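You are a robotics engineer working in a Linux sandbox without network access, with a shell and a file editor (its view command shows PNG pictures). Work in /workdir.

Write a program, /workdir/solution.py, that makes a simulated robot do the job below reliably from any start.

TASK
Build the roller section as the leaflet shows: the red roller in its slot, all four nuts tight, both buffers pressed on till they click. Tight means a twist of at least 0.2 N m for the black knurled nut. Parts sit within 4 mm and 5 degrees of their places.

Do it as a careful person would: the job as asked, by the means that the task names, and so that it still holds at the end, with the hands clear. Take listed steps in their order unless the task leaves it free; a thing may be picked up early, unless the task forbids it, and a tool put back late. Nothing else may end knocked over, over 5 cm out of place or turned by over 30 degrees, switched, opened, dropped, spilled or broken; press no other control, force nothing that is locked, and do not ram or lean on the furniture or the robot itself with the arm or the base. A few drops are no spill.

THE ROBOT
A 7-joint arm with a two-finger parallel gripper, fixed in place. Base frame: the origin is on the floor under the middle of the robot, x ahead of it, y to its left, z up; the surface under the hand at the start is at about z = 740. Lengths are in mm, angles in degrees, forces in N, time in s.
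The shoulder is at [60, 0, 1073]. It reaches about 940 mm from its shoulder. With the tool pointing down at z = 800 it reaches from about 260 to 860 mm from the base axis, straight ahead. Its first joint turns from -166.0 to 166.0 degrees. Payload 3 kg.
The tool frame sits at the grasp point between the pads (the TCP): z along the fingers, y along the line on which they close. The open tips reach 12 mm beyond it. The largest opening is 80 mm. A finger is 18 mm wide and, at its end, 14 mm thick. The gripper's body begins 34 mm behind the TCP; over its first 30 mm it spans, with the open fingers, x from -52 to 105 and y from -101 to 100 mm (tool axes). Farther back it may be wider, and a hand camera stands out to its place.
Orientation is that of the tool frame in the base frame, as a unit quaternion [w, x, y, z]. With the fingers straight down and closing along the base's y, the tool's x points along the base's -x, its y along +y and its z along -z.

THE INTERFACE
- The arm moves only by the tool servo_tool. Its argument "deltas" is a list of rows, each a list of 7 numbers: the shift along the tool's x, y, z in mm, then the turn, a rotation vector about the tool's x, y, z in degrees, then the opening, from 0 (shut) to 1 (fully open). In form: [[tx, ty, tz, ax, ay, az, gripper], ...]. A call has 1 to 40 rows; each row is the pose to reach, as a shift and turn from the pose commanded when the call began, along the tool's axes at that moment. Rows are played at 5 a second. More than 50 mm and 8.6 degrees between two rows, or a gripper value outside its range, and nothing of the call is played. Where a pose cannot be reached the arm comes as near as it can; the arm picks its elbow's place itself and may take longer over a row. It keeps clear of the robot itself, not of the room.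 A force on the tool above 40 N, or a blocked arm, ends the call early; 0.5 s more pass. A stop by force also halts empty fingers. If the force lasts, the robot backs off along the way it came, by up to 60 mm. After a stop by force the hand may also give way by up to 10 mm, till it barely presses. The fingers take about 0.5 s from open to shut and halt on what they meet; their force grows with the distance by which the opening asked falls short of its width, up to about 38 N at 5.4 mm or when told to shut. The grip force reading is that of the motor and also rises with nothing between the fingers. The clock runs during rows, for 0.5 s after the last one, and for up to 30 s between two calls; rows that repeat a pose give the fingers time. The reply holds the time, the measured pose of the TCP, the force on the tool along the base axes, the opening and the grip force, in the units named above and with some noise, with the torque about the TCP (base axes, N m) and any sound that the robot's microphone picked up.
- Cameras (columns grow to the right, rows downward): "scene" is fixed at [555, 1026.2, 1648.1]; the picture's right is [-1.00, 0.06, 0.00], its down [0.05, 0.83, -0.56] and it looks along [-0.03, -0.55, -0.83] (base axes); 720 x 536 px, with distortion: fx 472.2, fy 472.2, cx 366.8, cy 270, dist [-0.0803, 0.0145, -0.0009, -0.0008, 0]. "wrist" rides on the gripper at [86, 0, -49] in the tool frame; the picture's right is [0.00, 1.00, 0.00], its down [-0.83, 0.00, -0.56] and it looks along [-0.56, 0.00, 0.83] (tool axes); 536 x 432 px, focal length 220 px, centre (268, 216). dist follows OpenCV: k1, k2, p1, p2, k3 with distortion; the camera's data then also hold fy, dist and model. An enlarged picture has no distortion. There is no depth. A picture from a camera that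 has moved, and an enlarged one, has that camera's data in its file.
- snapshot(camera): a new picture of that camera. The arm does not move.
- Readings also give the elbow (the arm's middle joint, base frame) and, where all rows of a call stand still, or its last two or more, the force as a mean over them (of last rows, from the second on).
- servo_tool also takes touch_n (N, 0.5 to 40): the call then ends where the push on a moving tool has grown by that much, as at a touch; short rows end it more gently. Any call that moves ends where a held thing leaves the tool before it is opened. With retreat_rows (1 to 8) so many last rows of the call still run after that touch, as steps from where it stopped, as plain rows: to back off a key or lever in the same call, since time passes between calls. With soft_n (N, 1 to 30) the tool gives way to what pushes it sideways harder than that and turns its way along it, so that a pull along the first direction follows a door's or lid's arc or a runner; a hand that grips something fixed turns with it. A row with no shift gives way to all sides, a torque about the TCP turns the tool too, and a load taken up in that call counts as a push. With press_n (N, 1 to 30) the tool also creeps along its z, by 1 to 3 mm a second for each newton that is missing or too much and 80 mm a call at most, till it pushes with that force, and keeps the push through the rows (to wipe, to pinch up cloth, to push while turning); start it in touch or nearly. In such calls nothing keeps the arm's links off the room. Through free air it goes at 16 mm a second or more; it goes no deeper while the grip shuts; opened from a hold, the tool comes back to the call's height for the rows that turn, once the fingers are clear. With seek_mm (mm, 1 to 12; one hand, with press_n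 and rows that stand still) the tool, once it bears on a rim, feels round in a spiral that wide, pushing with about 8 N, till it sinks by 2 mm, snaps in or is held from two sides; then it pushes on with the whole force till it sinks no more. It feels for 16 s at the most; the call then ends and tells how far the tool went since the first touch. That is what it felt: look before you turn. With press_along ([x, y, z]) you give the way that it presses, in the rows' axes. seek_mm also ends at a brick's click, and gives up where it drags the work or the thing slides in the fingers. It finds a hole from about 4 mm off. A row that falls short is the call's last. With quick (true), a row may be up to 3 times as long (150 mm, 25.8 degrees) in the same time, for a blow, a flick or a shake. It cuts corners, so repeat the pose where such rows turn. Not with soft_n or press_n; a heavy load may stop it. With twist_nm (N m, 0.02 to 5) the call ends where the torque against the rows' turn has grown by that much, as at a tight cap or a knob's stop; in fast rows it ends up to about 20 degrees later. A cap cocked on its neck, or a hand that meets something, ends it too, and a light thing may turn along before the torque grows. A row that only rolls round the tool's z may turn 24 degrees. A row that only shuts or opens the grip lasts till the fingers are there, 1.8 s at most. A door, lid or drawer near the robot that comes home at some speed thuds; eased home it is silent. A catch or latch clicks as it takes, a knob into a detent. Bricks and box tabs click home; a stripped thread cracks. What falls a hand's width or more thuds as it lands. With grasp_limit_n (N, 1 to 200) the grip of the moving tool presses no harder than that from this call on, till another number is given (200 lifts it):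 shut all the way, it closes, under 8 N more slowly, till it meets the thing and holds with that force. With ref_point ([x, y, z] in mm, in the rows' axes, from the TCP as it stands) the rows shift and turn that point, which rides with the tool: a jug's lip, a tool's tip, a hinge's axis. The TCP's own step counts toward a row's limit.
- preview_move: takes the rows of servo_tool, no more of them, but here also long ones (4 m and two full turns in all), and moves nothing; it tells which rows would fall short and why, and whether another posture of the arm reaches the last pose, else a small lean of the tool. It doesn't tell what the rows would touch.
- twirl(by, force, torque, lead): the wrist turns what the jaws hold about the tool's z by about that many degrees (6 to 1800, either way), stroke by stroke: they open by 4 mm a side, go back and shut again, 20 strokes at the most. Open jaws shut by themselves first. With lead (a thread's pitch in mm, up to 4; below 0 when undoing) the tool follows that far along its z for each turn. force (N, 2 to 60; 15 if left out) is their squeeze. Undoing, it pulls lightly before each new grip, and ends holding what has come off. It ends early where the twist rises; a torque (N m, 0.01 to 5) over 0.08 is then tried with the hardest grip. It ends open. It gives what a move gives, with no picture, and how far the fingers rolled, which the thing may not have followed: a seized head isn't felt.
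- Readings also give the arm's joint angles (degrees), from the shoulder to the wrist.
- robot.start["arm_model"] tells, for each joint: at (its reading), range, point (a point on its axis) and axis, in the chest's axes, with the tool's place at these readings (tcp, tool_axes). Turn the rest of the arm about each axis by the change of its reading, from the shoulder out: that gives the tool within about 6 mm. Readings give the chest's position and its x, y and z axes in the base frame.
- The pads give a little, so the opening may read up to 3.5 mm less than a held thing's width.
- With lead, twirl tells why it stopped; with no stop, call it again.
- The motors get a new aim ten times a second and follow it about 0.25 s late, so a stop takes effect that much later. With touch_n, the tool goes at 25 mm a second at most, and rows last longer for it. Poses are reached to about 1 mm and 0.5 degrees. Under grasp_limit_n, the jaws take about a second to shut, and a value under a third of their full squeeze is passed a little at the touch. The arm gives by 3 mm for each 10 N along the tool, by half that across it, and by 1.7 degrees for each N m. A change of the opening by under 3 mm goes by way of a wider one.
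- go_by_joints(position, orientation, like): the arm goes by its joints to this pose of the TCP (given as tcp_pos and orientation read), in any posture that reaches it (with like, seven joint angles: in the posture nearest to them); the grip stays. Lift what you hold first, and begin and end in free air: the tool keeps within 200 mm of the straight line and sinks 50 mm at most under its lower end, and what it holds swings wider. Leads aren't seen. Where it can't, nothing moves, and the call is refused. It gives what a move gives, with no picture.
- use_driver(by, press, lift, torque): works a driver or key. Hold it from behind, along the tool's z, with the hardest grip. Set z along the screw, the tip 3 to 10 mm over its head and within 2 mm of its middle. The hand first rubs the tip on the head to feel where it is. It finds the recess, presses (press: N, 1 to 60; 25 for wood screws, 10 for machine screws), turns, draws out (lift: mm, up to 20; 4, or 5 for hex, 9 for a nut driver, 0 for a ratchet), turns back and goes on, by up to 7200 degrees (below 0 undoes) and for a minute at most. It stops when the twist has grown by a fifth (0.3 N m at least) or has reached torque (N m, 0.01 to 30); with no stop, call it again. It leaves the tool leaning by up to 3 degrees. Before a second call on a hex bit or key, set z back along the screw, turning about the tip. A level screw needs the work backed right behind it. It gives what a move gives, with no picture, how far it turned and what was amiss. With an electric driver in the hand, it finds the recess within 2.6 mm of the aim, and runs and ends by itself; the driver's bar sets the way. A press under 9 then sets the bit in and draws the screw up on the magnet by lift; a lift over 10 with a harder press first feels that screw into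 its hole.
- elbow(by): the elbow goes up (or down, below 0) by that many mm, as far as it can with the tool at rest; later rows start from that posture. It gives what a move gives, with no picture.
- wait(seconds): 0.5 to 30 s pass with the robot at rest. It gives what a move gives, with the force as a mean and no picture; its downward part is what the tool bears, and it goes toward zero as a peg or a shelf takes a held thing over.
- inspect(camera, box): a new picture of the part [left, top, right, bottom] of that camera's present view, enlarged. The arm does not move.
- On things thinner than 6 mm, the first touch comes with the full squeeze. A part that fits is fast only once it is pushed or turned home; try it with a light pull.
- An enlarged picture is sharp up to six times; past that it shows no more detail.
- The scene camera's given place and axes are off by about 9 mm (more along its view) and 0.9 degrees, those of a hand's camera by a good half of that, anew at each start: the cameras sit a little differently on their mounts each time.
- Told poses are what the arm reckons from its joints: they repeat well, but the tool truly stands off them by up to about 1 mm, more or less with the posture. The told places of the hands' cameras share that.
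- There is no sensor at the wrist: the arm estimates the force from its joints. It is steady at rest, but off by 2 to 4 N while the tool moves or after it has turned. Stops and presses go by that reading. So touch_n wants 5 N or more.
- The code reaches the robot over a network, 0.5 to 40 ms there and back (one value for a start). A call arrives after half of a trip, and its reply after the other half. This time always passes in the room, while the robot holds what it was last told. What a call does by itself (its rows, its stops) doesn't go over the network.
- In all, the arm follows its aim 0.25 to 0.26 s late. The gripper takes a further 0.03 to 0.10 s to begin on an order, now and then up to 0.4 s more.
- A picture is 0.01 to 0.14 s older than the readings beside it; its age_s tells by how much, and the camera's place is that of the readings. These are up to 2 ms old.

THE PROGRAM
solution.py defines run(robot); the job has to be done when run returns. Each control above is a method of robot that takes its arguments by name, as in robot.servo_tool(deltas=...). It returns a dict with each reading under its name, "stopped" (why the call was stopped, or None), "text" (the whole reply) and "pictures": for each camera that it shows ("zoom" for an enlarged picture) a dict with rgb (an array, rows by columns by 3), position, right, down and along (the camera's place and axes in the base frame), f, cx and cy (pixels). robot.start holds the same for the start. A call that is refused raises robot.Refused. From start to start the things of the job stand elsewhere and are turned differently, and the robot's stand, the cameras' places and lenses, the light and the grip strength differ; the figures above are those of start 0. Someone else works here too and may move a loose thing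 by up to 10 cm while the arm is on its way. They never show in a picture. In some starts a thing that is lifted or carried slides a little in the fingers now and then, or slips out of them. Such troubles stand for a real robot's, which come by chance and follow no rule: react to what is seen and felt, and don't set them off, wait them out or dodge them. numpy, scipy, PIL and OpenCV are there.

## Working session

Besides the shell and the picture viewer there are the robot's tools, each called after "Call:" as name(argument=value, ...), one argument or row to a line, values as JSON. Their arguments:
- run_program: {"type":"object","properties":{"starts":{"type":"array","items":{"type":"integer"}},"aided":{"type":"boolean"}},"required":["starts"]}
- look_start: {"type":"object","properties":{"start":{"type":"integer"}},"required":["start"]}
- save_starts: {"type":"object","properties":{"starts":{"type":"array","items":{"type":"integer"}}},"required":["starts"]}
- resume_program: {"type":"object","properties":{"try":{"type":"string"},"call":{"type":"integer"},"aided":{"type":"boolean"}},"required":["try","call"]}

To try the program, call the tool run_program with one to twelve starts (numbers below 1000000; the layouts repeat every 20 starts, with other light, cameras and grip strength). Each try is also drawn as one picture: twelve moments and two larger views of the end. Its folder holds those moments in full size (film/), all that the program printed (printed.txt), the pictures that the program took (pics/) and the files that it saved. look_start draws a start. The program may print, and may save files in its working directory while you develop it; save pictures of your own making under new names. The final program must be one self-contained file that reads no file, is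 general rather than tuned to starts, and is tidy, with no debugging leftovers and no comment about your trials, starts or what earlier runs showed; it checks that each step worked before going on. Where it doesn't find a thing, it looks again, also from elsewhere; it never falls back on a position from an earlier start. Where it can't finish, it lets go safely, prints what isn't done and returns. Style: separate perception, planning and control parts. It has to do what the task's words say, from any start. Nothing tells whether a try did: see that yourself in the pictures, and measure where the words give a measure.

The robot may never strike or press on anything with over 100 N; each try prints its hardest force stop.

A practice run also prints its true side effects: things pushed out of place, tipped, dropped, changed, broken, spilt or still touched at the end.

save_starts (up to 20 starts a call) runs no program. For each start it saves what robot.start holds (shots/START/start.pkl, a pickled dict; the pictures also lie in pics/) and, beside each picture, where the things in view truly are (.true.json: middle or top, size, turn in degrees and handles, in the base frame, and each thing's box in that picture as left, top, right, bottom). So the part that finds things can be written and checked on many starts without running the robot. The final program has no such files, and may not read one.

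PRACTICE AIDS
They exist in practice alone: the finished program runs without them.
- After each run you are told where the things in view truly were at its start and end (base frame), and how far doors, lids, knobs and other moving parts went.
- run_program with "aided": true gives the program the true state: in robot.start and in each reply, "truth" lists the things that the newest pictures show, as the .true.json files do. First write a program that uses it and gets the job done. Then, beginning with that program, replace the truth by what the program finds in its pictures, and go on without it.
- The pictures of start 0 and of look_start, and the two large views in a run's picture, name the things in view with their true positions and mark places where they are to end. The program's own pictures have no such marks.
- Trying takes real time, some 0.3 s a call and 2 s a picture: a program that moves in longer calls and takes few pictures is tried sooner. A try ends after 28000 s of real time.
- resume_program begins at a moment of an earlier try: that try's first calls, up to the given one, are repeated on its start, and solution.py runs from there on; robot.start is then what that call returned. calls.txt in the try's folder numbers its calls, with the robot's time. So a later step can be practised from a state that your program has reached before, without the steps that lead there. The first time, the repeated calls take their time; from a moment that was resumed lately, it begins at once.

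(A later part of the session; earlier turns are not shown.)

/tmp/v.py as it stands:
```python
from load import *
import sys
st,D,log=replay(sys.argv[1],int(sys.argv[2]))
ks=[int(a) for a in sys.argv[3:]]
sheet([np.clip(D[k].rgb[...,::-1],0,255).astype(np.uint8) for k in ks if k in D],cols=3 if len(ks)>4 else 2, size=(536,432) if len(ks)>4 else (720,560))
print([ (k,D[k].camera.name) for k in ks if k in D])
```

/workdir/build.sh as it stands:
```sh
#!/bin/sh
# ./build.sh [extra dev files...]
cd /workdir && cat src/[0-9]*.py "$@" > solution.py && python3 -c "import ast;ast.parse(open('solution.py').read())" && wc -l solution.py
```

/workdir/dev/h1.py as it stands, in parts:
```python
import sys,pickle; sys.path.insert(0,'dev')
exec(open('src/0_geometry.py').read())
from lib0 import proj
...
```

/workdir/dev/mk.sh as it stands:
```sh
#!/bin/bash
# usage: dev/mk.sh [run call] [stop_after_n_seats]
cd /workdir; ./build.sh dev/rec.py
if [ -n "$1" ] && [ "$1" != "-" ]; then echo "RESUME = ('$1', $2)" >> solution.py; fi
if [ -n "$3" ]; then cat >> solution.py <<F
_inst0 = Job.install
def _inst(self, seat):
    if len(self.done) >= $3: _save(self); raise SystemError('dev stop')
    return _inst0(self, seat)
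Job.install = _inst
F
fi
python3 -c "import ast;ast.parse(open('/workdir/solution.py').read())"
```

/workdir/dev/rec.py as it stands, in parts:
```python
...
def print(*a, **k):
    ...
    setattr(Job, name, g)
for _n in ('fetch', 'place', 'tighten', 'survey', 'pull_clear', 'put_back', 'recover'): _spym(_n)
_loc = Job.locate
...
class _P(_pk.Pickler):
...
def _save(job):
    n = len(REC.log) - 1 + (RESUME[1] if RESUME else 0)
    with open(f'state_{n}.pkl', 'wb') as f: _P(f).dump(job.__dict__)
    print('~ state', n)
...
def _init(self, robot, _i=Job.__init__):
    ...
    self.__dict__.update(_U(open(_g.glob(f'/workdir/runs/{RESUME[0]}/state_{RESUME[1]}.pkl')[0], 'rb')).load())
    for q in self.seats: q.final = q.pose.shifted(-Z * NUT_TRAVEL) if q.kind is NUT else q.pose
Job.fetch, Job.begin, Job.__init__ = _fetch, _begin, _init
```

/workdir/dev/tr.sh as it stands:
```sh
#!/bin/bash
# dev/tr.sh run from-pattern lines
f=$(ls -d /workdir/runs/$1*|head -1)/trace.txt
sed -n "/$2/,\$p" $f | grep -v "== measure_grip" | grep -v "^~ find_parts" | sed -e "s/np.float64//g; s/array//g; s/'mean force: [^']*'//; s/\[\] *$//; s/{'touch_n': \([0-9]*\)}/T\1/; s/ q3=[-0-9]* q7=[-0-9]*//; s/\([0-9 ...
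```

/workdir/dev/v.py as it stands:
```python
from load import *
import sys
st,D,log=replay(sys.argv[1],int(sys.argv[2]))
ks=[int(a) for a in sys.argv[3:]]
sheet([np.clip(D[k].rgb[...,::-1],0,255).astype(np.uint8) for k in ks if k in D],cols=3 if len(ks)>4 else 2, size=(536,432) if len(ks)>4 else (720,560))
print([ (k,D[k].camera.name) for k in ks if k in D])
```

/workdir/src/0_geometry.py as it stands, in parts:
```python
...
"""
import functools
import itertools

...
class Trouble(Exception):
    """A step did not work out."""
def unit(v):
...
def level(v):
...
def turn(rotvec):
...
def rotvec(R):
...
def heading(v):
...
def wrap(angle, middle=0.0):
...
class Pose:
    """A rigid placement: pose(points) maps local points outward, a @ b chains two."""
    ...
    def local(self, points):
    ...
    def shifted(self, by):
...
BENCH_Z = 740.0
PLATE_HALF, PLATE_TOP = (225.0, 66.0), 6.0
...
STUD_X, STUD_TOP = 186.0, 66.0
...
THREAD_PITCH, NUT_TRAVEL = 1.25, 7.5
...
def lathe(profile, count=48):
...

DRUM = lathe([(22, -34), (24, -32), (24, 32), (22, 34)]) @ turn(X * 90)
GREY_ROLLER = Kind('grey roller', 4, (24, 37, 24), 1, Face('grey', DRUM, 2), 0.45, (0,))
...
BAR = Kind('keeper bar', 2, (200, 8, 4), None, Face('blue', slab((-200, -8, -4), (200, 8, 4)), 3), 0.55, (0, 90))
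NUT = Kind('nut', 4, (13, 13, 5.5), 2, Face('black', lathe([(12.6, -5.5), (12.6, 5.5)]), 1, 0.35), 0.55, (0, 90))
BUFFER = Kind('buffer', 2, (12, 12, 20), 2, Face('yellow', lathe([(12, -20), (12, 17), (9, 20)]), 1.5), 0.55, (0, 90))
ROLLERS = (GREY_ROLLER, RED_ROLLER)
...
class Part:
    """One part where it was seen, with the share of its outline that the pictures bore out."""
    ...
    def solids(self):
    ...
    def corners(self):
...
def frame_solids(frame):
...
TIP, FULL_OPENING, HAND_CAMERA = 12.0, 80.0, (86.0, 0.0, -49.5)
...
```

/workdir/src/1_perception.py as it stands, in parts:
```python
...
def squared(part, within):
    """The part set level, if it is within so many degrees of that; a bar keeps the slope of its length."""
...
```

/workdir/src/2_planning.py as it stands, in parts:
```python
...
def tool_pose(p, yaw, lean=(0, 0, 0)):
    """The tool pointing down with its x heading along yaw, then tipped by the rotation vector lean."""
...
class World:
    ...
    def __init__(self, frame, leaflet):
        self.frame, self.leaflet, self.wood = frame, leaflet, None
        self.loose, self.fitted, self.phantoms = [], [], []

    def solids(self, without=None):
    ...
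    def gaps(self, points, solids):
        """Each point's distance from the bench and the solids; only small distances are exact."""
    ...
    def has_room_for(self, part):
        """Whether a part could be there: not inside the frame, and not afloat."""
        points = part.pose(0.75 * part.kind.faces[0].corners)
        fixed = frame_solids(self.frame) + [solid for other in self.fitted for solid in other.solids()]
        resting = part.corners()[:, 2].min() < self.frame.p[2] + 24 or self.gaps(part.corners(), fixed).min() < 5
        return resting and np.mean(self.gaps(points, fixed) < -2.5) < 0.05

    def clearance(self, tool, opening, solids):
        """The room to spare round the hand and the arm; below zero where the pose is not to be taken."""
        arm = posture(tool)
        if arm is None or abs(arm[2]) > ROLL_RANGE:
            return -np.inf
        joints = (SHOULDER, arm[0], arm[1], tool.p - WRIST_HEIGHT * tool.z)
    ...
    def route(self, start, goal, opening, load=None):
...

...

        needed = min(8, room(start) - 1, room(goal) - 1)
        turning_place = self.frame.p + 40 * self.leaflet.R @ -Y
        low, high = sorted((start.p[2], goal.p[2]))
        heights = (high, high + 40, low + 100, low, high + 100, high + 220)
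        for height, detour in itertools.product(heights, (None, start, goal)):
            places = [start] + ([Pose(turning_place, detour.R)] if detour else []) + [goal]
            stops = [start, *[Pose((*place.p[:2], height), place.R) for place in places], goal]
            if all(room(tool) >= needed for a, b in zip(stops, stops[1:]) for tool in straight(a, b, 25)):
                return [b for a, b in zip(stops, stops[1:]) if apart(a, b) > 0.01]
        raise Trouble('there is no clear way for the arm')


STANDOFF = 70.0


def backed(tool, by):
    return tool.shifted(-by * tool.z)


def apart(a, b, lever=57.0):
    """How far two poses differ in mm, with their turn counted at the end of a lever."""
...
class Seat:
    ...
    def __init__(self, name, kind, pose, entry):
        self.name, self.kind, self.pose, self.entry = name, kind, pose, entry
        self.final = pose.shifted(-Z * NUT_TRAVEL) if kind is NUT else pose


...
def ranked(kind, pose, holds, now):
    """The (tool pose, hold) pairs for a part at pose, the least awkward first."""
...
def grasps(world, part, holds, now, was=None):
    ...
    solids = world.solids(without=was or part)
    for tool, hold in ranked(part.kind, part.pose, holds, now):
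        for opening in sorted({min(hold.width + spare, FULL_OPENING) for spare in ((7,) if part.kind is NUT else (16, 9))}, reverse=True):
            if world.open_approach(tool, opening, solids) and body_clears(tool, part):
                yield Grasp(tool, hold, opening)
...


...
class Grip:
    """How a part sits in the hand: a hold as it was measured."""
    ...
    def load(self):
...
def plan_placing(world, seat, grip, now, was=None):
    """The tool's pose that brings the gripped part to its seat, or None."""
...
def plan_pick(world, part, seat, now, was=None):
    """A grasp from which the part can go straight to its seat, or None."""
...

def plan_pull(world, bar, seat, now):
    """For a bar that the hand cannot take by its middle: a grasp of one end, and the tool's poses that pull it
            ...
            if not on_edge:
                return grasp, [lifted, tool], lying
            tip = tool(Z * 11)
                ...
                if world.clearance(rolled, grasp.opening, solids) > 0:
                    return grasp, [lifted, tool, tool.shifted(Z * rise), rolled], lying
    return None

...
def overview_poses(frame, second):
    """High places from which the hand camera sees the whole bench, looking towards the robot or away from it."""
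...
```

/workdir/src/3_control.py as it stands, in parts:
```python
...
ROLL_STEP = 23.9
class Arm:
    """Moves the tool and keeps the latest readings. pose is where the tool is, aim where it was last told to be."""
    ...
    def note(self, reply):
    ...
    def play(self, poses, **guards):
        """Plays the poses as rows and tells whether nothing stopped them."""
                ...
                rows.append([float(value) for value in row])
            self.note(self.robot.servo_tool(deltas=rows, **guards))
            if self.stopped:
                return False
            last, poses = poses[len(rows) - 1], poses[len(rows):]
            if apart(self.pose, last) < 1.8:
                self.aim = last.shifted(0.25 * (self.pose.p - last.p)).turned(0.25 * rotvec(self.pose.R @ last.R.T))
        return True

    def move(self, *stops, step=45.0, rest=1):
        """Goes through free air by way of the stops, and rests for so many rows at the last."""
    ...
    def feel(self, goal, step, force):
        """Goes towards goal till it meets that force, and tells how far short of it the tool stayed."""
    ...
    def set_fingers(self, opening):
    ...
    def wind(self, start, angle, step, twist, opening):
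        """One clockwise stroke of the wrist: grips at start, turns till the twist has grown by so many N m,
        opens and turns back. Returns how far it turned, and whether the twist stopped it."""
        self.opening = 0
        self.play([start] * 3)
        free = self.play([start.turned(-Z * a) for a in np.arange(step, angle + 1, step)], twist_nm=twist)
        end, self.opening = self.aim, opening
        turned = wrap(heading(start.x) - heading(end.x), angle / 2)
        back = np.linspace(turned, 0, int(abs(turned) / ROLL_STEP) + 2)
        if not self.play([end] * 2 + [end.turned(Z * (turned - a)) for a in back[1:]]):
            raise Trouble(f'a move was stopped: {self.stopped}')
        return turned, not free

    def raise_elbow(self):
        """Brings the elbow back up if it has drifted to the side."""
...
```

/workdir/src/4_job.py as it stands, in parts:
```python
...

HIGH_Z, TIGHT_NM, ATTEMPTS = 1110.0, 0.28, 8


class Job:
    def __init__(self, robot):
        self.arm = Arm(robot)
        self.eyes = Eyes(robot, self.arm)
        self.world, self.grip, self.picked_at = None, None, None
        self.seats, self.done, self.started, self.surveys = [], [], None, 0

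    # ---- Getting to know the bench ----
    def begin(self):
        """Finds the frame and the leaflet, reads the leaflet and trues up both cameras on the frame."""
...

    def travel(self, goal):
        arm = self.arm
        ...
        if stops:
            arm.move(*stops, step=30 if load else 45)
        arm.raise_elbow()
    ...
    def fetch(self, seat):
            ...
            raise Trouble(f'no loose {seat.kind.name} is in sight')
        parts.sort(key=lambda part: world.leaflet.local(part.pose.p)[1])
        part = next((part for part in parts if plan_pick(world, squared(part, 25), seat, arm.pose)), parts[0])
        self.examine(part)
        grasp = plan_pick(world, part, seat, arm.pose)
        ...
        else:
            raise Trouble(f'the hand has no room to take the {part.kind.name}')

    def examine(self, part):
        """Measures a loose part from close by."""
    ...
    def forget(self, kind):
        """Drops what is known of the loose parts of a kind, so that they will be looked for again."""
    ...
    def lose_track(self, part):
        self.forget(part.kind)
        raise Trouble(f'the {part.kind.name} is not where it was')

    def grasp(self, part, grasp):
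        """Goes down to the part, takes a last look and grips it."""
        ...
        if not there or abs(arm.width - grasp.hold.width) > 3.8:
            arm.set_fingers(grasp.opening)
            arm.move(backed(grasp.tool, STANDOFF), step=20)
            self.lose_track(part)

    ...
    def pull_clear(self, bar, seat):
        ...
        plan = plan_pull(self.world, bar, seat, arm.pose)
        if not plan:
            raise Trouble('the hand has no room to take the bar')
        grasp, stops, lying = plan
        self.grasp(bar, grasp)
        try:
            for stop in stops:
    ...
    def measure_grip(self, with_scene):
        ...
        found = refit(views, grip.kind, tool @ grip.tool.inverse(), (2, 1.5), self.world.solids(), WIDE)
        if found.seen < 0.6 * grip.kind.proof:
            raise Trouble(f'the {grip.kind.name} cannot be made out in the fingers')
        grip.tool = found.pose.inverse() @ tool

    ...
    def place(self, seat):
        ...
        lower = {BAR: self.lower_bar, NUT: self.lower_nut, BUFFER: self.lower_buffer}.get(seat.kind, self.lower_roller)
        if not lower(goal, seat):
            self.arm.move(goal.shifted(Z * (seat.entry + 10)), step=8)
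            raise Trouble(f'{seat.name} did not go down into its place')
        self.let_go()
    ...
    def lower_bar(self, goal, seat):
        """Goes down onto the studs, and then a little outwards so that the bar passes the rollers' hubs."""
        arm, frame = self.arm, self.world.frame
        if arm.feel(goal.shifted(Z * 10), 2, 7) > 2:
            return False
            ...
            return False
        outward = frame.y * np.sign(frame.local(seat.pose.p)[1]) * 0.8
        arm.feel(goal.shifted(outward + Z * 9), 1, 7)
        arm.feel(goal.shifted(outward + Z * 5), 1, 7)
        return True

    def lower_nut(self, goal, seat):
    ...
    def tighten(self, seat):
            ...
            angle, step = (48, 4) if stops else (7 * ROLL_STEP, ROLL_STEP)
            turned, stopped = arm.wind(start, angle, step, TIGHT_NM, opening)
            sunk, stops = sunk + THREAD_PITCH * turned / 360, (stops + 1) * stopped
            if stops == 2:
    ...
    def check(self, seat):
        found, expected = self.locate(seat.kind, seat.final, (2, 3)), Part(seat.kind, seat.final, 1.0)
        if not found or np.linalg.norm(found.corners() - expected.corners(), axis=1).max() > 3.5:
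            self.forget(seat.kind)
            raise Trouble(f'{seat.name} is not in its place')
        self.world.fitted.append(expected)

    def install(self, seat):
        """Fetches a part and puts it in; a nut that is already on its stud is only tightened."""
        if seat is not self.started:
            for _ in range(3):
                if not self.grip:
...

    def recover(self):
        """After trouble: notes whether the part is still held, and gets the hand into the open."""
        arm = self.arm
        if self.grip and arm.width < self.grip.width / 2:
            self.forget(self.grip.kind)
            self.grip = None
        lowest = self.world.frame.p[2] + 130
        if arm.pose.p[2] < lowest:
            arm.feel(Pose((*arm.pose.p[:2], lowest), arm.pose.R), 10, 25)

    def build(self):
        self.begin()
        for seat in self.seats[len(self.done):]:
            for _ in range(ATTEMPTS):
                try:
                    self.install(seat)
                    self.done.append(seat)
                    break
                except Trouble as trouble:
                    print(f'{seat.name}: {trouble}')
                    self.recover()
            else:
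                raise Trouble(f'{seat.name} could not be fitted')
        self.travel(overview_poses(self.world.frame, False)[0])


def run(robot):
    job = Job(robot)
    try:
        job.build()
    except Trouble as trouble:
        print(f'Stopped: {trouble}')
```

View /tmp/a.png

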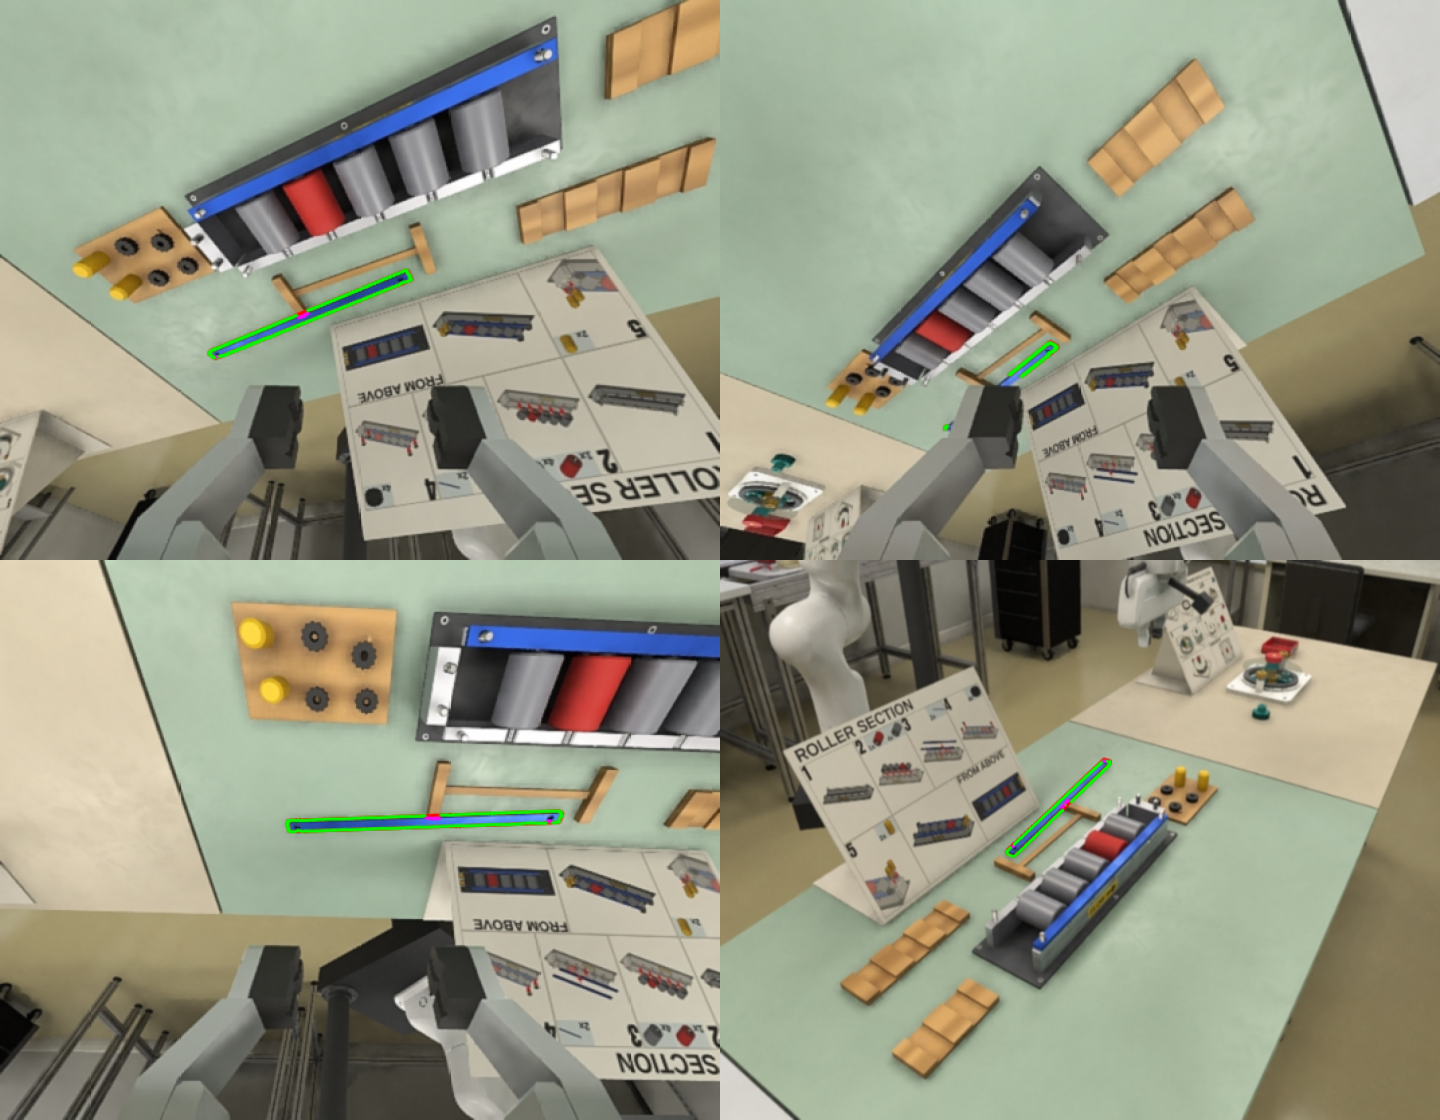

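```bash
cd /workdir; cp -r src backup/src_017; python3 - <<'E'
def edit(f,*pairs):
    s=open(f).read()
    for a,b in pairs:
        assert s.count(a)==1,(f,a,s.count(a))
        s=s.replace(a,b)
    open(f,'w').write(s)

edit('src/2_planning.py',
("""        points = part.pose(0.75 * part.kind.faces[0].corners)
        fixed = frame_solids(self.frame) + [solid for other in self.fitted for solid in other.solids()]
        resting = part.corners()[:, 2].min() < self.frame.p[2] + 24 or self.gaps(part.corners(), fixed).min() < 5
        return resting and np.mean(self.gaps(points, fixed) < -2.5) < 0.05
""","""        fixed = frame_solids(self.frame) + [solid for other in self.fitted for solid in other.solids()]
        lowest = part.corners()[:, 2].min() - self.frame.p[2]
        resting = lowest < 24 or self.gaps(part.corners(), fixed).min() < 5
        core = part.pose(0.75 * part.kind.faces[0].corners) - Z * np.clip(lowest, -10, 0)
        return resting and np.mean(self.gaps(core, fixed) < -2.5) < 0.05

    def on_frame(self, point):
        return (abs(self.frame.local(point)[..., :2]) < PLATE_HALF).all(axis=-1)
"""),
("""        self.loose, self.fitted, self.phantoms = [], [], []
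""","""        self.loose, self.fitted, self.phantoms, self.failed_grasps = [], [], [], []
"""),
("""        self.final = pose.shifted(-Z * NUT_TRAVEL) if kind is NUT else pose
""","""        self.part = Part(kind, pose.shifted(-Z * NUT_TRAVEL) if kind is NUT else pose, 1.0)
"""),
("""    for tool, hold in ranked(part.kind, part.pose, holds, now):
        for opening in sorted({min(hold.width + spare, FULL_OPENING) for spare in ((7,) if part.kind is NUT else (16, 9))}, reverse=True):
""","""    spares = (7,) if part.kind is NUT else (6,) if part.kind in ROLLERS else (16, 9)

    def failures(option):
        return sum(apart(option[0], failed) < 5 for failed in world.failed_grasps)

    for tool, hold in sorted(ranked(part.kind, part.pose, holds, now), key=failures):
        for opening in hold.width + np.array(spares, float):
"""),
("""def plan_pull(world, bar, seat, now):""",'''def plan_making_way(world, roller_seat, bar_seat, now):
    """The tool's pose at which a squeeze of the drum slides a seated roller away from the bar's side, or None."""
    tool = plan_placing(world, roller_seat, Grip(roller_seat.kind, tool_pose(Z * 28, 0), DRUM_LENGTH), now)
    return tool and tool.shifted(1.4 * unit(level(world.frame.p - bar_seat.pose.p)))


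def plan_pull(world, bar, seat, now):'''),
("""        turning_place = self.frame.p + 40 * self.leaflet.R @ -Y
        low, high = sorted((start.p[2], goal.p[2]))
        heights = (high, high + 40, low + 100, low, high + 100, high + 220)
        for height, detour in itertools.product(heights, (None, start, goal)):
            places = [start] + ([Pose(turning_place, detour.R)] if detour else []) + [goal]
            stops = [start, *[Pose((*place.p[:2], height), place.R) for place in places], goal]
""","""        turning_place = self.frame.p - 40 * self.leaflet.y
        detours = [[], [Pose(turning_place, start.R)], [Pose(turning_place, goal.R)]]
        if load and load.kind in (NUT, BUFFER):
            detours = self.ways_round_frame(start, goal) + detours
        low, high = sorted((start.p[2], goal.p[2]))
        for height, detour in itertools.product((high, high + 40, low + 100, low, high + 100, high + 220), detours):
            stops = [start, *[Pose((*place.p[:2], height), place.R) for place in (start, *detour, goal)], goal]
"""),
("""        raise Trouble('there is no clear way for the arm')
""",'''        raise Trouble('there is no clear way for the arm')

    def ways_round_frame(self, start, goal):
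        """Detours that keep a small part from being carried over the rollers, where no finger could follow it."""
        line = self.frame.local(np.linspace(start.p, goal.p, 30))
        if not (abs(line[:, :2]) < (STUD_X - 20, PLATE_HALF[1] + 20)).all(axis=1).any():
            return []
        y = np.sign(line[-1, 1]) * (PLATE_HALF[1] + 55)
        return [[Pose(self.frame((line[0, 0], y, 0)), first.R), Pose(self.frame((line[-1, 0], y, 0)), second.R)]
                for first, second in ((start, goal), (start, start), (goal, goal))]
'''),
)
edit('src/0_geometry.py',
("DRUM = lathe(","DRUM_LENGTH = 68.0\nDRUM = lathe("))
edit('src/3_control.py',
("""            self.note(self.robot.servo_tool(deltas=rows, **guards))
            if self.stopped:
                return False
            last, poses = poses[len(rows) - 1], poses[len(rows):]
            if apart(self.pose, last) < 1.8:
                self.aim = last.shifted(0.25 * (self.pose.p - last.p)).turned(0.25 * rotvec(self.pose.R @ last.R.T))
""","""            self.note(self.robot.servo_tool(deltas=rows, **guards))
            if self.stopped:
                return False
            last, poses = poses[len(rows) - 1], poses[len(rows):]
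            if apart(self.pose, last) < 1.8:
                self.aim = last.shifted(0.25 * (self.pose.p - last.p)).turned(0.25 * rotvec(self.pose.R @ last.R.T))
"""),
("""        self.opening = 0
        self.play([start] * 3)
        free = self.play([start.turned(-Z * a) for a in np.arange(step, angle + 1, step)], twist_nm=twist)
        end, self.opening = self.aim, opening
        turned = wrap(heading(start.x) - heading(end.x), angle / 2)
        back = np.linspace(turned, 0, int(abs(turned) / ROLL_STEP) + 2)
        if not self.play([end] * 2 + [end.turned(Z * (turned - a)) for a in back[1:]]):
            raise Trouble(f'a move was stopped: {self.stopped}')
        return turned, not free
""","""        self.opening = 0
        self.play([start] * 3)
        free = self.roll(np.arange(step, angle + 1, step), twist_nm=twist)
        turned, self.opening = wrap(heading(start.x) - heading(self.aim.x), angle / 2), opening
        if not self.roll([0, *np.linspace(0, -turned, int(abs(turned) / ROLL_STEP) + 2)]):
            raise Trouble(f'a move was stopped: {self.stopped}')
        return turned, not free

    def roll(self, angles, **guards):
        return self.play([self.aim @ Pose(R=turn(Z * angle)) for angle in angles], **guards)
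"""),
)
edit('src/4_job.py',
("HIGH_Z, TIGHT_NM, ATTEMPTS = 1110.0, 0.28, 8\n","""HIGH_Z, ATTEMPTS = 1110.0, 8
TIGHT_NM, ENOUGH_NM = 0.28, 0.21
BAR_SEARCH = 0.9 * np.array([0 * X, Y, -Y, X, -X])
"""),
("""        self.arm = Arm(robot)
        self.eyes""","""        self.troubles = (Trouble, robot.Refused)
        self.arm = Arm(robot)
        self.eyes"""),
("""        self.seats, self.done, self.started, self.surveys = [], [], None, 0
""","""        self.seats, self.started, self.way_made_for = [], None, None
        self.surveys, self.misses = 0, collections.Counter()
"""),
("""        parts.sort(key=lambda part: world.leaflet.local(part.pose.p)[1])
        part = next((part for part in parts if plan_pick(world, squared(part, 25), seat, arm.pose)), parts[0])
""","""        parts = [part for part in parts if world.on_frame(part.pose.p)] or parts
        parts.sort(key=lambda part: world.leaflet.local(part.pose.p)[1])
        part = next((part for part in parts if plan_pick(world, squared(part, 25), seat, arm.pose)), parts[0])
"""),
("""        else:
            raise Trouble(f'the hand has no room to take the {part.kind.name}')
""","""        else:
            self.forget(part.kind)
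            raise Trouble(f'the hand has no room to take the {part.kind.name}')
"""),
("""            arm.set_fingers(grasp.opening)
            arm.move(backed(grasp.tool, STANDOFF), step=20)
""","""            self.world.failed_grasps.append(grasp.tool)
            arm.set_fingers(grasp.opening)
            arm.move(backed(grasp.tool, STANDOFF), step=20)
"""),
("""        if not plan:
            raise Trouble('the hand has no room to take the bar')
        grasp, stops, lying = plan
""","""        if not plan:
            self.forget(BAR)
            raise Trouble('the hand has no room to take the bar')
        grasp, stops = plan
"""),
("""        if found.seen < 0.6 * grip.kind.proof:
            raise""","""        if found.seen < 0.6 * grip.kind.proof:
            self.put_back()
            raise"""),
("""        if not lower(goal, seat):
""","""        if not lower(goal, seat):
            self.misses[seat] += 1
"""),
('''        """Goes down onto the studs, and then a little outwards so that the bar passes the rollers' hubs."""
        arm, frame = self.arm, self.world.frame
''','''        """Goes down onto the studs, aiming a little differently after each miss, and then on past the hubs."""
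        arm, frame = self.arm, self.world.frame
        goal = goal.shifted(frame.R @ BAR_SEARCH[self.misses[seat] % len(BAR_SEARCH)])
'''),
("""        outward = frame.y * np.sign(frame.local(seat.pose.p)[1]) * 0.8
        arm.feel(goal.shifted(outward + Z * 9), 1, 7)
        arm.feel(goal.shifted(outward + Z * 5), 1, 7)
        return True
""","""        outward = 0.6 * unit(level(seat.pose.p - frame.p))
        arm.feel(goal.shifted(outward + Z * 9), 1, 7)
        arm.feel(goal.shifted(outward + Z * 4), 1, 7)
        return True

    def make_way(self, bar_seat):
        \"\"\"Slides each roller away from the bar's side, or else the bar may come to rest on its hub.\"\"\"
        arm = self.arm
        seats = [seat for seat in self.seats if seat.kind in ROLLERS]
        for seat in sorted(seats, key=lambda seat: np.linalg.norm(seat.pose.p - arm.pose.p)):
            arm.opening = FULL_OPENING
            tool = plan_making_way(self.world, seat, bar_seat, arm.pose)
            if tool:
                self.travel(tool, step=20)
                arm.set_fingers(0)
                missing = abs(arm.width - DRUM_LENGTH) > 5
                arm.set_fingers(FULL_OPENING)
                if missing:
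                    self.world.fitted.remove(seat.part)
                    self.lose_track(seat.part)
        arm.move(arm.aim.shifted(Z * 45), step=20)
        self.way_made_for = bar_seat
"""),
("""    def travel(self, goal):""","""    def travel(self, goal, step=45):"""),
("step=30 if load else 45)","step=min(step, 30) if load else step)"),
("""            turned, stopped = arm.wind(start, angle, step, TIGHT_NM, opening)
""","""            twist = TIGHT_NM if sunk < NUT_TRAVEL + THREAD_PITCH else ENOUGH_NM
            turned, stopped = arm.wind(start, angle, step, twist, opening)
"""),
("""        found, expected = self.locate(seat.kind, seat.final, (2, 3)), Part(seat.kind, seat.final, 1.0)
        if not found or np.linalg.norm(found.corners() - expected.corners(), axis=1).max() > 3.5:
""","""        found = self.locate(seat.kind, seat.part.pose, (2, 3))
        if not found or np.linalg.norm(found.corners() - seat.part.corners(), axis=1).max() > 3.5:
"""),
("self.world.fitted.append(expected)","self.world.fitted.append(seat.part)"),
("""        if seat is not self.started:
            for""","""        if seat.kind is BAR and seat is not self.way_made_for:
            self.make_way(seat)
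        if seat is not self.started:
            for"""),
)
s=open('src/4_job.py').read()
i=s.index("    def recover(self):")
s=s[:i]+'''    def recover(self):
        """After trouble: notes whether the part is still held, and gets the hand into the open."""
        arm = self.arm
        arm.set_fingers(arm.opening)
        if self.grip and arm.width < self.grip.width / 2:
            self.forget(self.grip.kind)
            self.grip = None
        lowest = BENCH_Z + 130
        if arm.pose.p[2] < lowest:
            arm.feel(Pose((*arm.pose.p[:2], lowest), arm.pose.R), 10, 25)

    def pending(self):
        return [seat for seat in self.seats if seat.part not in self.world.fitted]

    def build(self):
        self.begin()
        failures = collections.Counter()
        while self.pending():
            seat = self.pending()[0]
            try:
                self.install(seat)
            except self.troubles as trouble:
                print(f'{seat.name}: {trouble}')
                self.recover()
                failures[seat] += 1
                if failures[seat] == ATTEMPTS:
                    raise Trouble(f'{seat.name} could not be fitted') from trouble

    def withdraw(self):
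        """Sets down whatever is still held and takes the hand away from the work."""
        try:
            if self.grip:
                self.put_back()
            if self.world:
                self.travel(overview_poses(self.world.frame, False)[0])
        except self.troubles:
            if self.grip:
                self.arm.feel(Pose((*self.arm.pose.p[:2], BENCH_Z), self.arm.pose.R), 5, 7)
                self.arm.set_fingers(self.grip.release)
            self.arm.feel(self.arm.pose.shifted(Z * 100), 10, 25)


def run(robot):
    job = Job(robot)
    try:
        job.build()
        print('The roller section is built.')
    except job.troubles as trouble:
        print(f'Stopped: {trouble}. Not done: {", ".join(seat.name for seat in job.pending()) or "everything"}.')
    finally:
        job.withdraw()
'''
open('src/4_job.py','w').write(s)
edit('src/0_geometry.py',("import functools\n","import collections\nimport functools\n"))
edit('src/2_planning.py',("return grasp, [lifted, tool], lying","return grasp, [lifted, tool]"),("rolled], lying","rolled]"))
edit('dev/rec.py',
("    for q in self.seats: q.final = q.pose.shifted(-Z * NUT_TRAVEL) if q.kind is NUT else q.pose\n",
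"""    self.troubles = (Trouble, robot.Refused)
    if 'done' in self.__dict__:
        for q in self.seats: q.part = Part(q.kind, q.final, 1.0)
        self.world.fitted = [q.part for q in self.done]; del self.done
        self.world.failed_grasps = []; self.way_made_for = None; self.misses = collections.Counter()
"""),
("_P(f).dump(job.__dict__)","_P(f).dump({k: v for k, v in job.__dict__.items() if k != 'troubles'})"),
("'put_back', 'recover'","'put_back', 'recover', 'make_way'"))
edit('dev/mk.sh',("len(self.done)","len(self.world.fitted)"))
E
dev/mk.sh 017_start13 145 8
```

```text
1638 solution.py
```

Call:
resume_program(
  try="017_start13",
  call=145,
)

```text
start 13: the program ran to its end; ended at 563 s after 238 calls; force stops 0; side effects: none; picture: runs/018_start13/film.png
truly, at the start (base frame, mm): grey drum roller middle [695.0, 90.0, 770.0], turned 135.0 degrees; grey drum roller middle [599.0, 186.0, 770.0], turned 135.0 degrees; grey drum roller middle [827.0, 170.0, 770.0], turned 135.0 degrees; red brake roller middle [647.0, 138.0, 770.0], turned 135.0 degrees; grey drum roller middle [779.0, 218.0, 770.0], turned 135.0 degrees; blue keeper bar middle [420.0, 411.0, 758.0], turned 137.0 degrees; blue keeper bar middle [346.0, 378.0, 748.0], turned 133.0 degrees; black knurled nut middle [380.0, 654.0, 753.0], turned 131.0 degrees; black knurled nut middle [341.0, 693.0, 753.0], turned 122.0 degrees; yellow end buffer middle [303.0, 748.0, 768.0], turned 125.0 degrees; black knurled nut middle [340.0, 629.0, 753.0], turned 135.0 degrees; black knurled nut middle [284.0, 672.0, 753.0], turned 135.0 degrees; yellow end buffer middle [246.0, 713.0, 768.0], turned 136.0 degrees; leaflet middle [323.0, 230.0, 873.0], turned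 135.0 degrees
truly, at the end (base frame, mm): grey drum roller middle [469.0, 529.0, 782.0], turned 135.0 degrees; grey drum roller middle [559.0, 439.0, 782.0], turned 135.0 degrees; grey drum roller middle [604.0, 394.0, 782.0], turned 135.0 degrees; red brake roller middle [514.0, 485.0, 782.0], turned 135.0 degrees; grey drum roller middle [650.0, 349.0, 782.0], turned 135.0 degrees; blue keeper bar middle [591.0, 471.0, 790.0], turned 135.0 degrees; blue keeper bar middle [526.0, 406.0, 791.0], turned 135.0 degrees; black knurled nut middle [380.0, 654.0, 753.0], turned 131.0 degrees; black knurled nut middle [722.0, 339.0, 800.0], turned 107.0 degrees; yellow end buffer middle [303.0, 748.0, 768.0], turned 125.0 degrees; black knurled nut middle [340.0, 629.0, 753.0], turned 135.0 degrees; black knurled nut middle [284.0, 672.0, 753.0], turned 135.0 degrees; yellow end buffer middle [246.0, 713.0, 768.0], turned 136.0 degrees; leaflet middle [323.0, 230.0, 873.0], turned 135.0 degrees
Traceback (most recent call last):
  File "solution.py", line 1569, in run
    try: _run(REC)
         ~~~~^^^^^
  File "solution.py", line 1535, in run
    job.build()
    ~~~~~~~~~^^
  File "solution.py", line 1510, in build
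    self.install(seat)
    ~~~~~~~~~~~~^^^^^^
  File "solution.py", line 1642, in _inst
    if len(self.world.fitted) >= 8: _save(self); raise SystemError('dev stop')
                                                 ^^^^^^^^^^^^^^^^^^^^^^^^^^^^^
SystemError: dev stop

real time 318.1767921447754
```

```bash
cd /workdir; dev/tr.sh 018 "fetch bar 2" 62 200 | grep -v "plan_pick None" | grep -v "^~ nut\|^~ buffer"; sed -n '/make_way/,/fetch/p' runs/018*/trace.txt | cut -c1-130| head -20
```

```text
~ == fetch bar 2 real 62
 #73 servo n=9 p=[466.2, 357.6, 858.5] F=[0.2, -0.8, -1.7] M=-0.03 w=79.9 t=300.4 
 #77 servo n=11 p=[402.1, 294.0, 963.6] F=[-0.4, -0.1, 0.7] M=0.05 w=79.9 t=303.2 
~ measure keeper bar [345.9 377.98 749.34] x[ 0.68 -0.74 0. ] z[-0.74 -0.68 -0. ] seen 1.00 (0.2s)
~ == pull_clear real 67
~ plan_pick tool [233.52 501.51 753.98] yaw/lean ((312.47), ([-2.03, 2.21, 0. ])) open 25.0 w 16 (0.1s)
~ plan_pull ('tool [218.26 517.4 759.96] yaw/lean ((312.47), ([-0.09, -0.08, 0. ])) open 24.0 w 8', [([218.26, 517.4 , 761.96]), ([116.97, 628.03, 761.96]), ([116.97, 628.03, 787.96]), ([111.76, 623.2
 #81 servo n=15 p=[217.9, 517.4, 829.3] F=[0.3, -1.5, 1.3] M=0.1 w=79.9 t=308.3 
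 #82 servo n=6 T10 p=[218.3, 517.4, 783.7] F=[-0.8, 0.5, -2.8] M=0.07 w=24.4 t=310.9 
~ last look [-0.06 0.04 -0.02]
 #84 servo n=9 T7 p=[218.2, 517.6, 759.5] F=[0.3, -0.3, 2.1] M=-0.04 w=24.4 t=313.4 
 #85 servo n=3 p=[218.2, 517.6, 759.3] F=[-0.2, -0.5, 1.7] M=-0.04 w=7.8 t=314.7 
 #86 servo n=2 T15 p=[218.1, 517.6, 761.3] F=[1.7, 1.0, -1.1] M=-0.11 w=7.8 t=315.6 
 #87 servo n=33 T15 p=[116.7, 627.6, 762.2] F=[-1.4, -0.1, 0.7] M=0.16 w=7.8 t=322.7 
 #88 servo n=9 T15 p=[117.2, 628.2, 787.6] F=[0.5, -0.5, -2.4] M=-0.16 w=7.8 t=325.0 
 #89 servo n=9 T15 p=[111.3, 623.5, 786.2] F=[-0.2, 0.7, -2.5] M=-0.07 w=7.8 t=327.3 
 #90 servo n=3 p=[111.3, 623.5, 786.2] F=[0.6, 0.1, -1.4] M=0.1 w=31.8 t=328.6 
 #91 servo n=7 p=[111.9, 623.1, 855.7] F=[-0.7, 1.7, 0.5] M=-0.23 w=31.8 t=330.5 
~ == survey real 89
 #92 servo n=21 p=[566.2, 445.5, 1079.6] F=[0.2, -0.8, 1.2] M=0.03 w=31.8 t=335.3 
 #93 elbow n=0 {'by': 16.56} p=[566.2, 445.2, 1079.9] F=[-0.6, 1.1, 2.0] M=0.15 w=31.8 t=336.5 
 #95 servo n=10 p=[765.5, 274.0, 1079.1] F=[-0.7, 1.0, 0.7] M=0.03 w=31.8 t=339.0 
 #96 elbow n=0 {'by': 8.38} p=[765.2, 274.4, 1079.2] F=[-0.4, -0.2, 1.5] M=0.04 w=31.8 t=340.1 
 #98 servo n=17 p=[316.1, 611.1, 1078.4] F=[-0.7, 1.5, 0.8] M=0.08 w=31.8 t=344.0 
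~ find_leaflet (([391.15, 297.53, 740.58]), (134.94)) (1.5s)
~ keeper bar [239.03 485.1 743.42] x[ 0.68 -0.74 0.01] z[-0. 0.01 1. ] seen 0.97 (1.6s)
~ state 245
~ == fetch bar 2 real 104
 #101 servo n=22 p=[364.1, 468.3, 857.7] F=[-0.5, 0.1, 0.8] M=0.11 w=79.9 t=355.4 
 #105 servo n=11 p=[300.6, 404.8, 963.1] F=[1.5, 0.5, 1.9] M=-0.02 w=79.9 t=358.2 
~ measure keeper bar [239.89 485.01 744.85] x[ 0.68 -0.74 0. ] z[-0. 0. 1.] seen 1.00 (0.2s)
~ plan_pick tool [218.64 508.98 754.77] yaw/lean ((312.49), ([-2.11, 2.14, 0. ])) open 32.0 w 16 (0.1s)
 #109 servo n=12 p=[221.2, 511.8, 824.6] F=[0.4, 0.6, 2.6] M=0.14 w=79.9 t=361.5 
 #110 servo n=6 T10 p=[219.0, 510.3, 778.8] F=[-0.2, 1.0, -1.7] M=-0.12 w=32.6 t=364.1 
~ last look [-0.03 -0.02 -0.03]
 #112 servo n=10 T7 p=[218.9, 509.0, 754.4] F=[1.6, -2.5, -0.1] M=0.28 w=32.6 t=366.8 
 #113 servo n=3 p=[218.8, 509.0, 754.3] F=[2.3, -3.0, 1.2] M=0.22 w=15.5 t=368.1 
 #114 servo n=6 p=[219.6, 509.1, 779.5] F=[0.1, -3.5, -1.3] M=-0.14 w=15.5 t=369.8 
 #115 servo n=7 p=[219.6, 509.5, 839.7] F=[-0.1, -2.5, -1.6] M=-0.12 w=15.5 t=371.7 
~ == place bar 2 real 118
 #116 servo n=14 p=[504.0, 429.0, 861.5] F=[-0.3, -0.1, -1.5] M=0.03 w=15.5 t=375.2 
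 #117 servo n=7 p=[504.3, 429.3, 826.8] F=[-0.7, -0.6, -0.3] M=0.11 w=15.5 t=377.1 
~ measure_grip (([32.44, 0.13, 9.75]), ([ 3.4 , -0.04, -0.12]), 'part', ([526.89, 406.32, 816.93]))
 #122 servo n=3 p=[504.2, 429.8, 826.7] F=[0.2, -1.3, -1.5] M=0.03 w=15.5 t=378.4 
~ measure_grip (([32.53, -0.08, 9.68]), ([ 4.44, -0.09, -0.12]), 'part', ([526.51, 406.32, 816.88]))
~ == make_way bar 1 real 0
   #1 servo n=7  p=[466.9, 527.7, 810.0] F=[-1.1, -0.3, -2.5] M=0.03 w=79.9 q3=-3 q7=-84 t=210.7 
   #2 servo n=3  p=[467.3, 528.1, 810.2] F=[0.1, -0.1, -1.7] M=0.02 w=67.7 q3=-3 q7=-84 t=212.0 ['mean force: [0.04, -0.02, -1.56]
   #3 servo n=3  p=[467.3, 528.1, 810.3] F=[0.5, -0.1, -1.8] M=-0.01 w=79.9 q3=-3 q7=-84 t=213.3 ['mean force: [0.26, -0.38, -1.68
   #4 servo n=8  p=[512.5, 482.3, 810.2] F=[1.4, 0.9, -2.0] M=-0.11 w=79.9 q3=-3 q7=-90 t=215.6 
   #5 servo n=3  p=[512.8, 482.5, 810.3] F=[2.0, 0.8, -1.4] M=-0.09 w=67.7 q3=-3 q7=-90 t=216.9 ['mean force: [2.28, 1.02, -1.21]'
   #6 servo n=3  p=[512.9, 482.5, 810.3] F=[2.2, 0.4, -1.3] M=-0.03 w=79.9 q3=-3 q7=-90 t=218.2 ['mean force: [1.97, 0.61, -1.39]'
   #7 servo n=8  p=[558.2, 437.2, 810.2] F=[-0.9, -0.3, -2.1] M=-0.04 w=79.9 q3=-3 q7=-95 t=220.4 
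   #8 servo n=3  p=[558.1, 437.7, 810.1] F=[0.0, -1.3, -0.2] M=-0.14 w=67.7 q3=-3 q7=-95 t=221.7 ['mean force: [0.25, -0.65, -0.69
   #9 servo n=3  p=[557.8, 437.5, 809.9] F=[0.2, -0.4, -2.1] M=-0.11 w=79.9 q3=-3 q7=-95 t=223.0 ['mean force: [-0.03, -0.86, -1.8
   #10 servo n=8  p=[602.5, 392.1, 809.4] F=[1.7, 0.6, -1.6] M=-0.05 w=79.9 q3=-4 q7=-102 t=225.2 
   #11 servo n=3  p=[602.8, 392.6, 809.8] F=[2.2, 3.0, -0.5] M=-0.02 w=67.7 q3=-4 q7=-102 t=227.0 ['mean force: [2.3, 2.46, -0.51]
   #12 servo n=3  p=[602.7, 391.6, 809.8] F=[0.4, -0.3, -0.4] M=-0.03 w=79.9 q3=-4 q7=-102 t=228.3 ['mean force: [0.67, 0.4, -0.3]
   #13 servo n=8  p=[648.0, 346.4, 809.6] F=[0.6, 0.2, -1.3] M=-0.01 w=79.9 q3=-4 q7=-107 t=230.5 
   #14 servo n=3  p=[648.3, 346.9, 810.0] F=[1.1, 2.8, -2.3] M=-0.01 w=67.7 q3=-4 q7=-107 t=231.8 ['mean force: [0.9, 2.13, -1.76]
   #15 servo n=3  p=[648.2, 346.6, 809.7] F=[-0.8, 0.0, -1.4] M=0.03 w=79.9 q3=-4 q7=-107 t=233.2 ['mean force: [-0.45, 0.71, -1.6
   #16 servo n=6  p=[648.3, 346.9, 854.8] F=[-0.3, -1.2, -2.6] M=-0.09 w=79.9 q3=-4 q7=-107 t=234.9 
~ state 161
~ == fetch bar 1 real 16
~ == make_way bar 2 real 48
```

```bash
cd /workdir; dev/mk.sh
```

```text
1638 solution.py
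```

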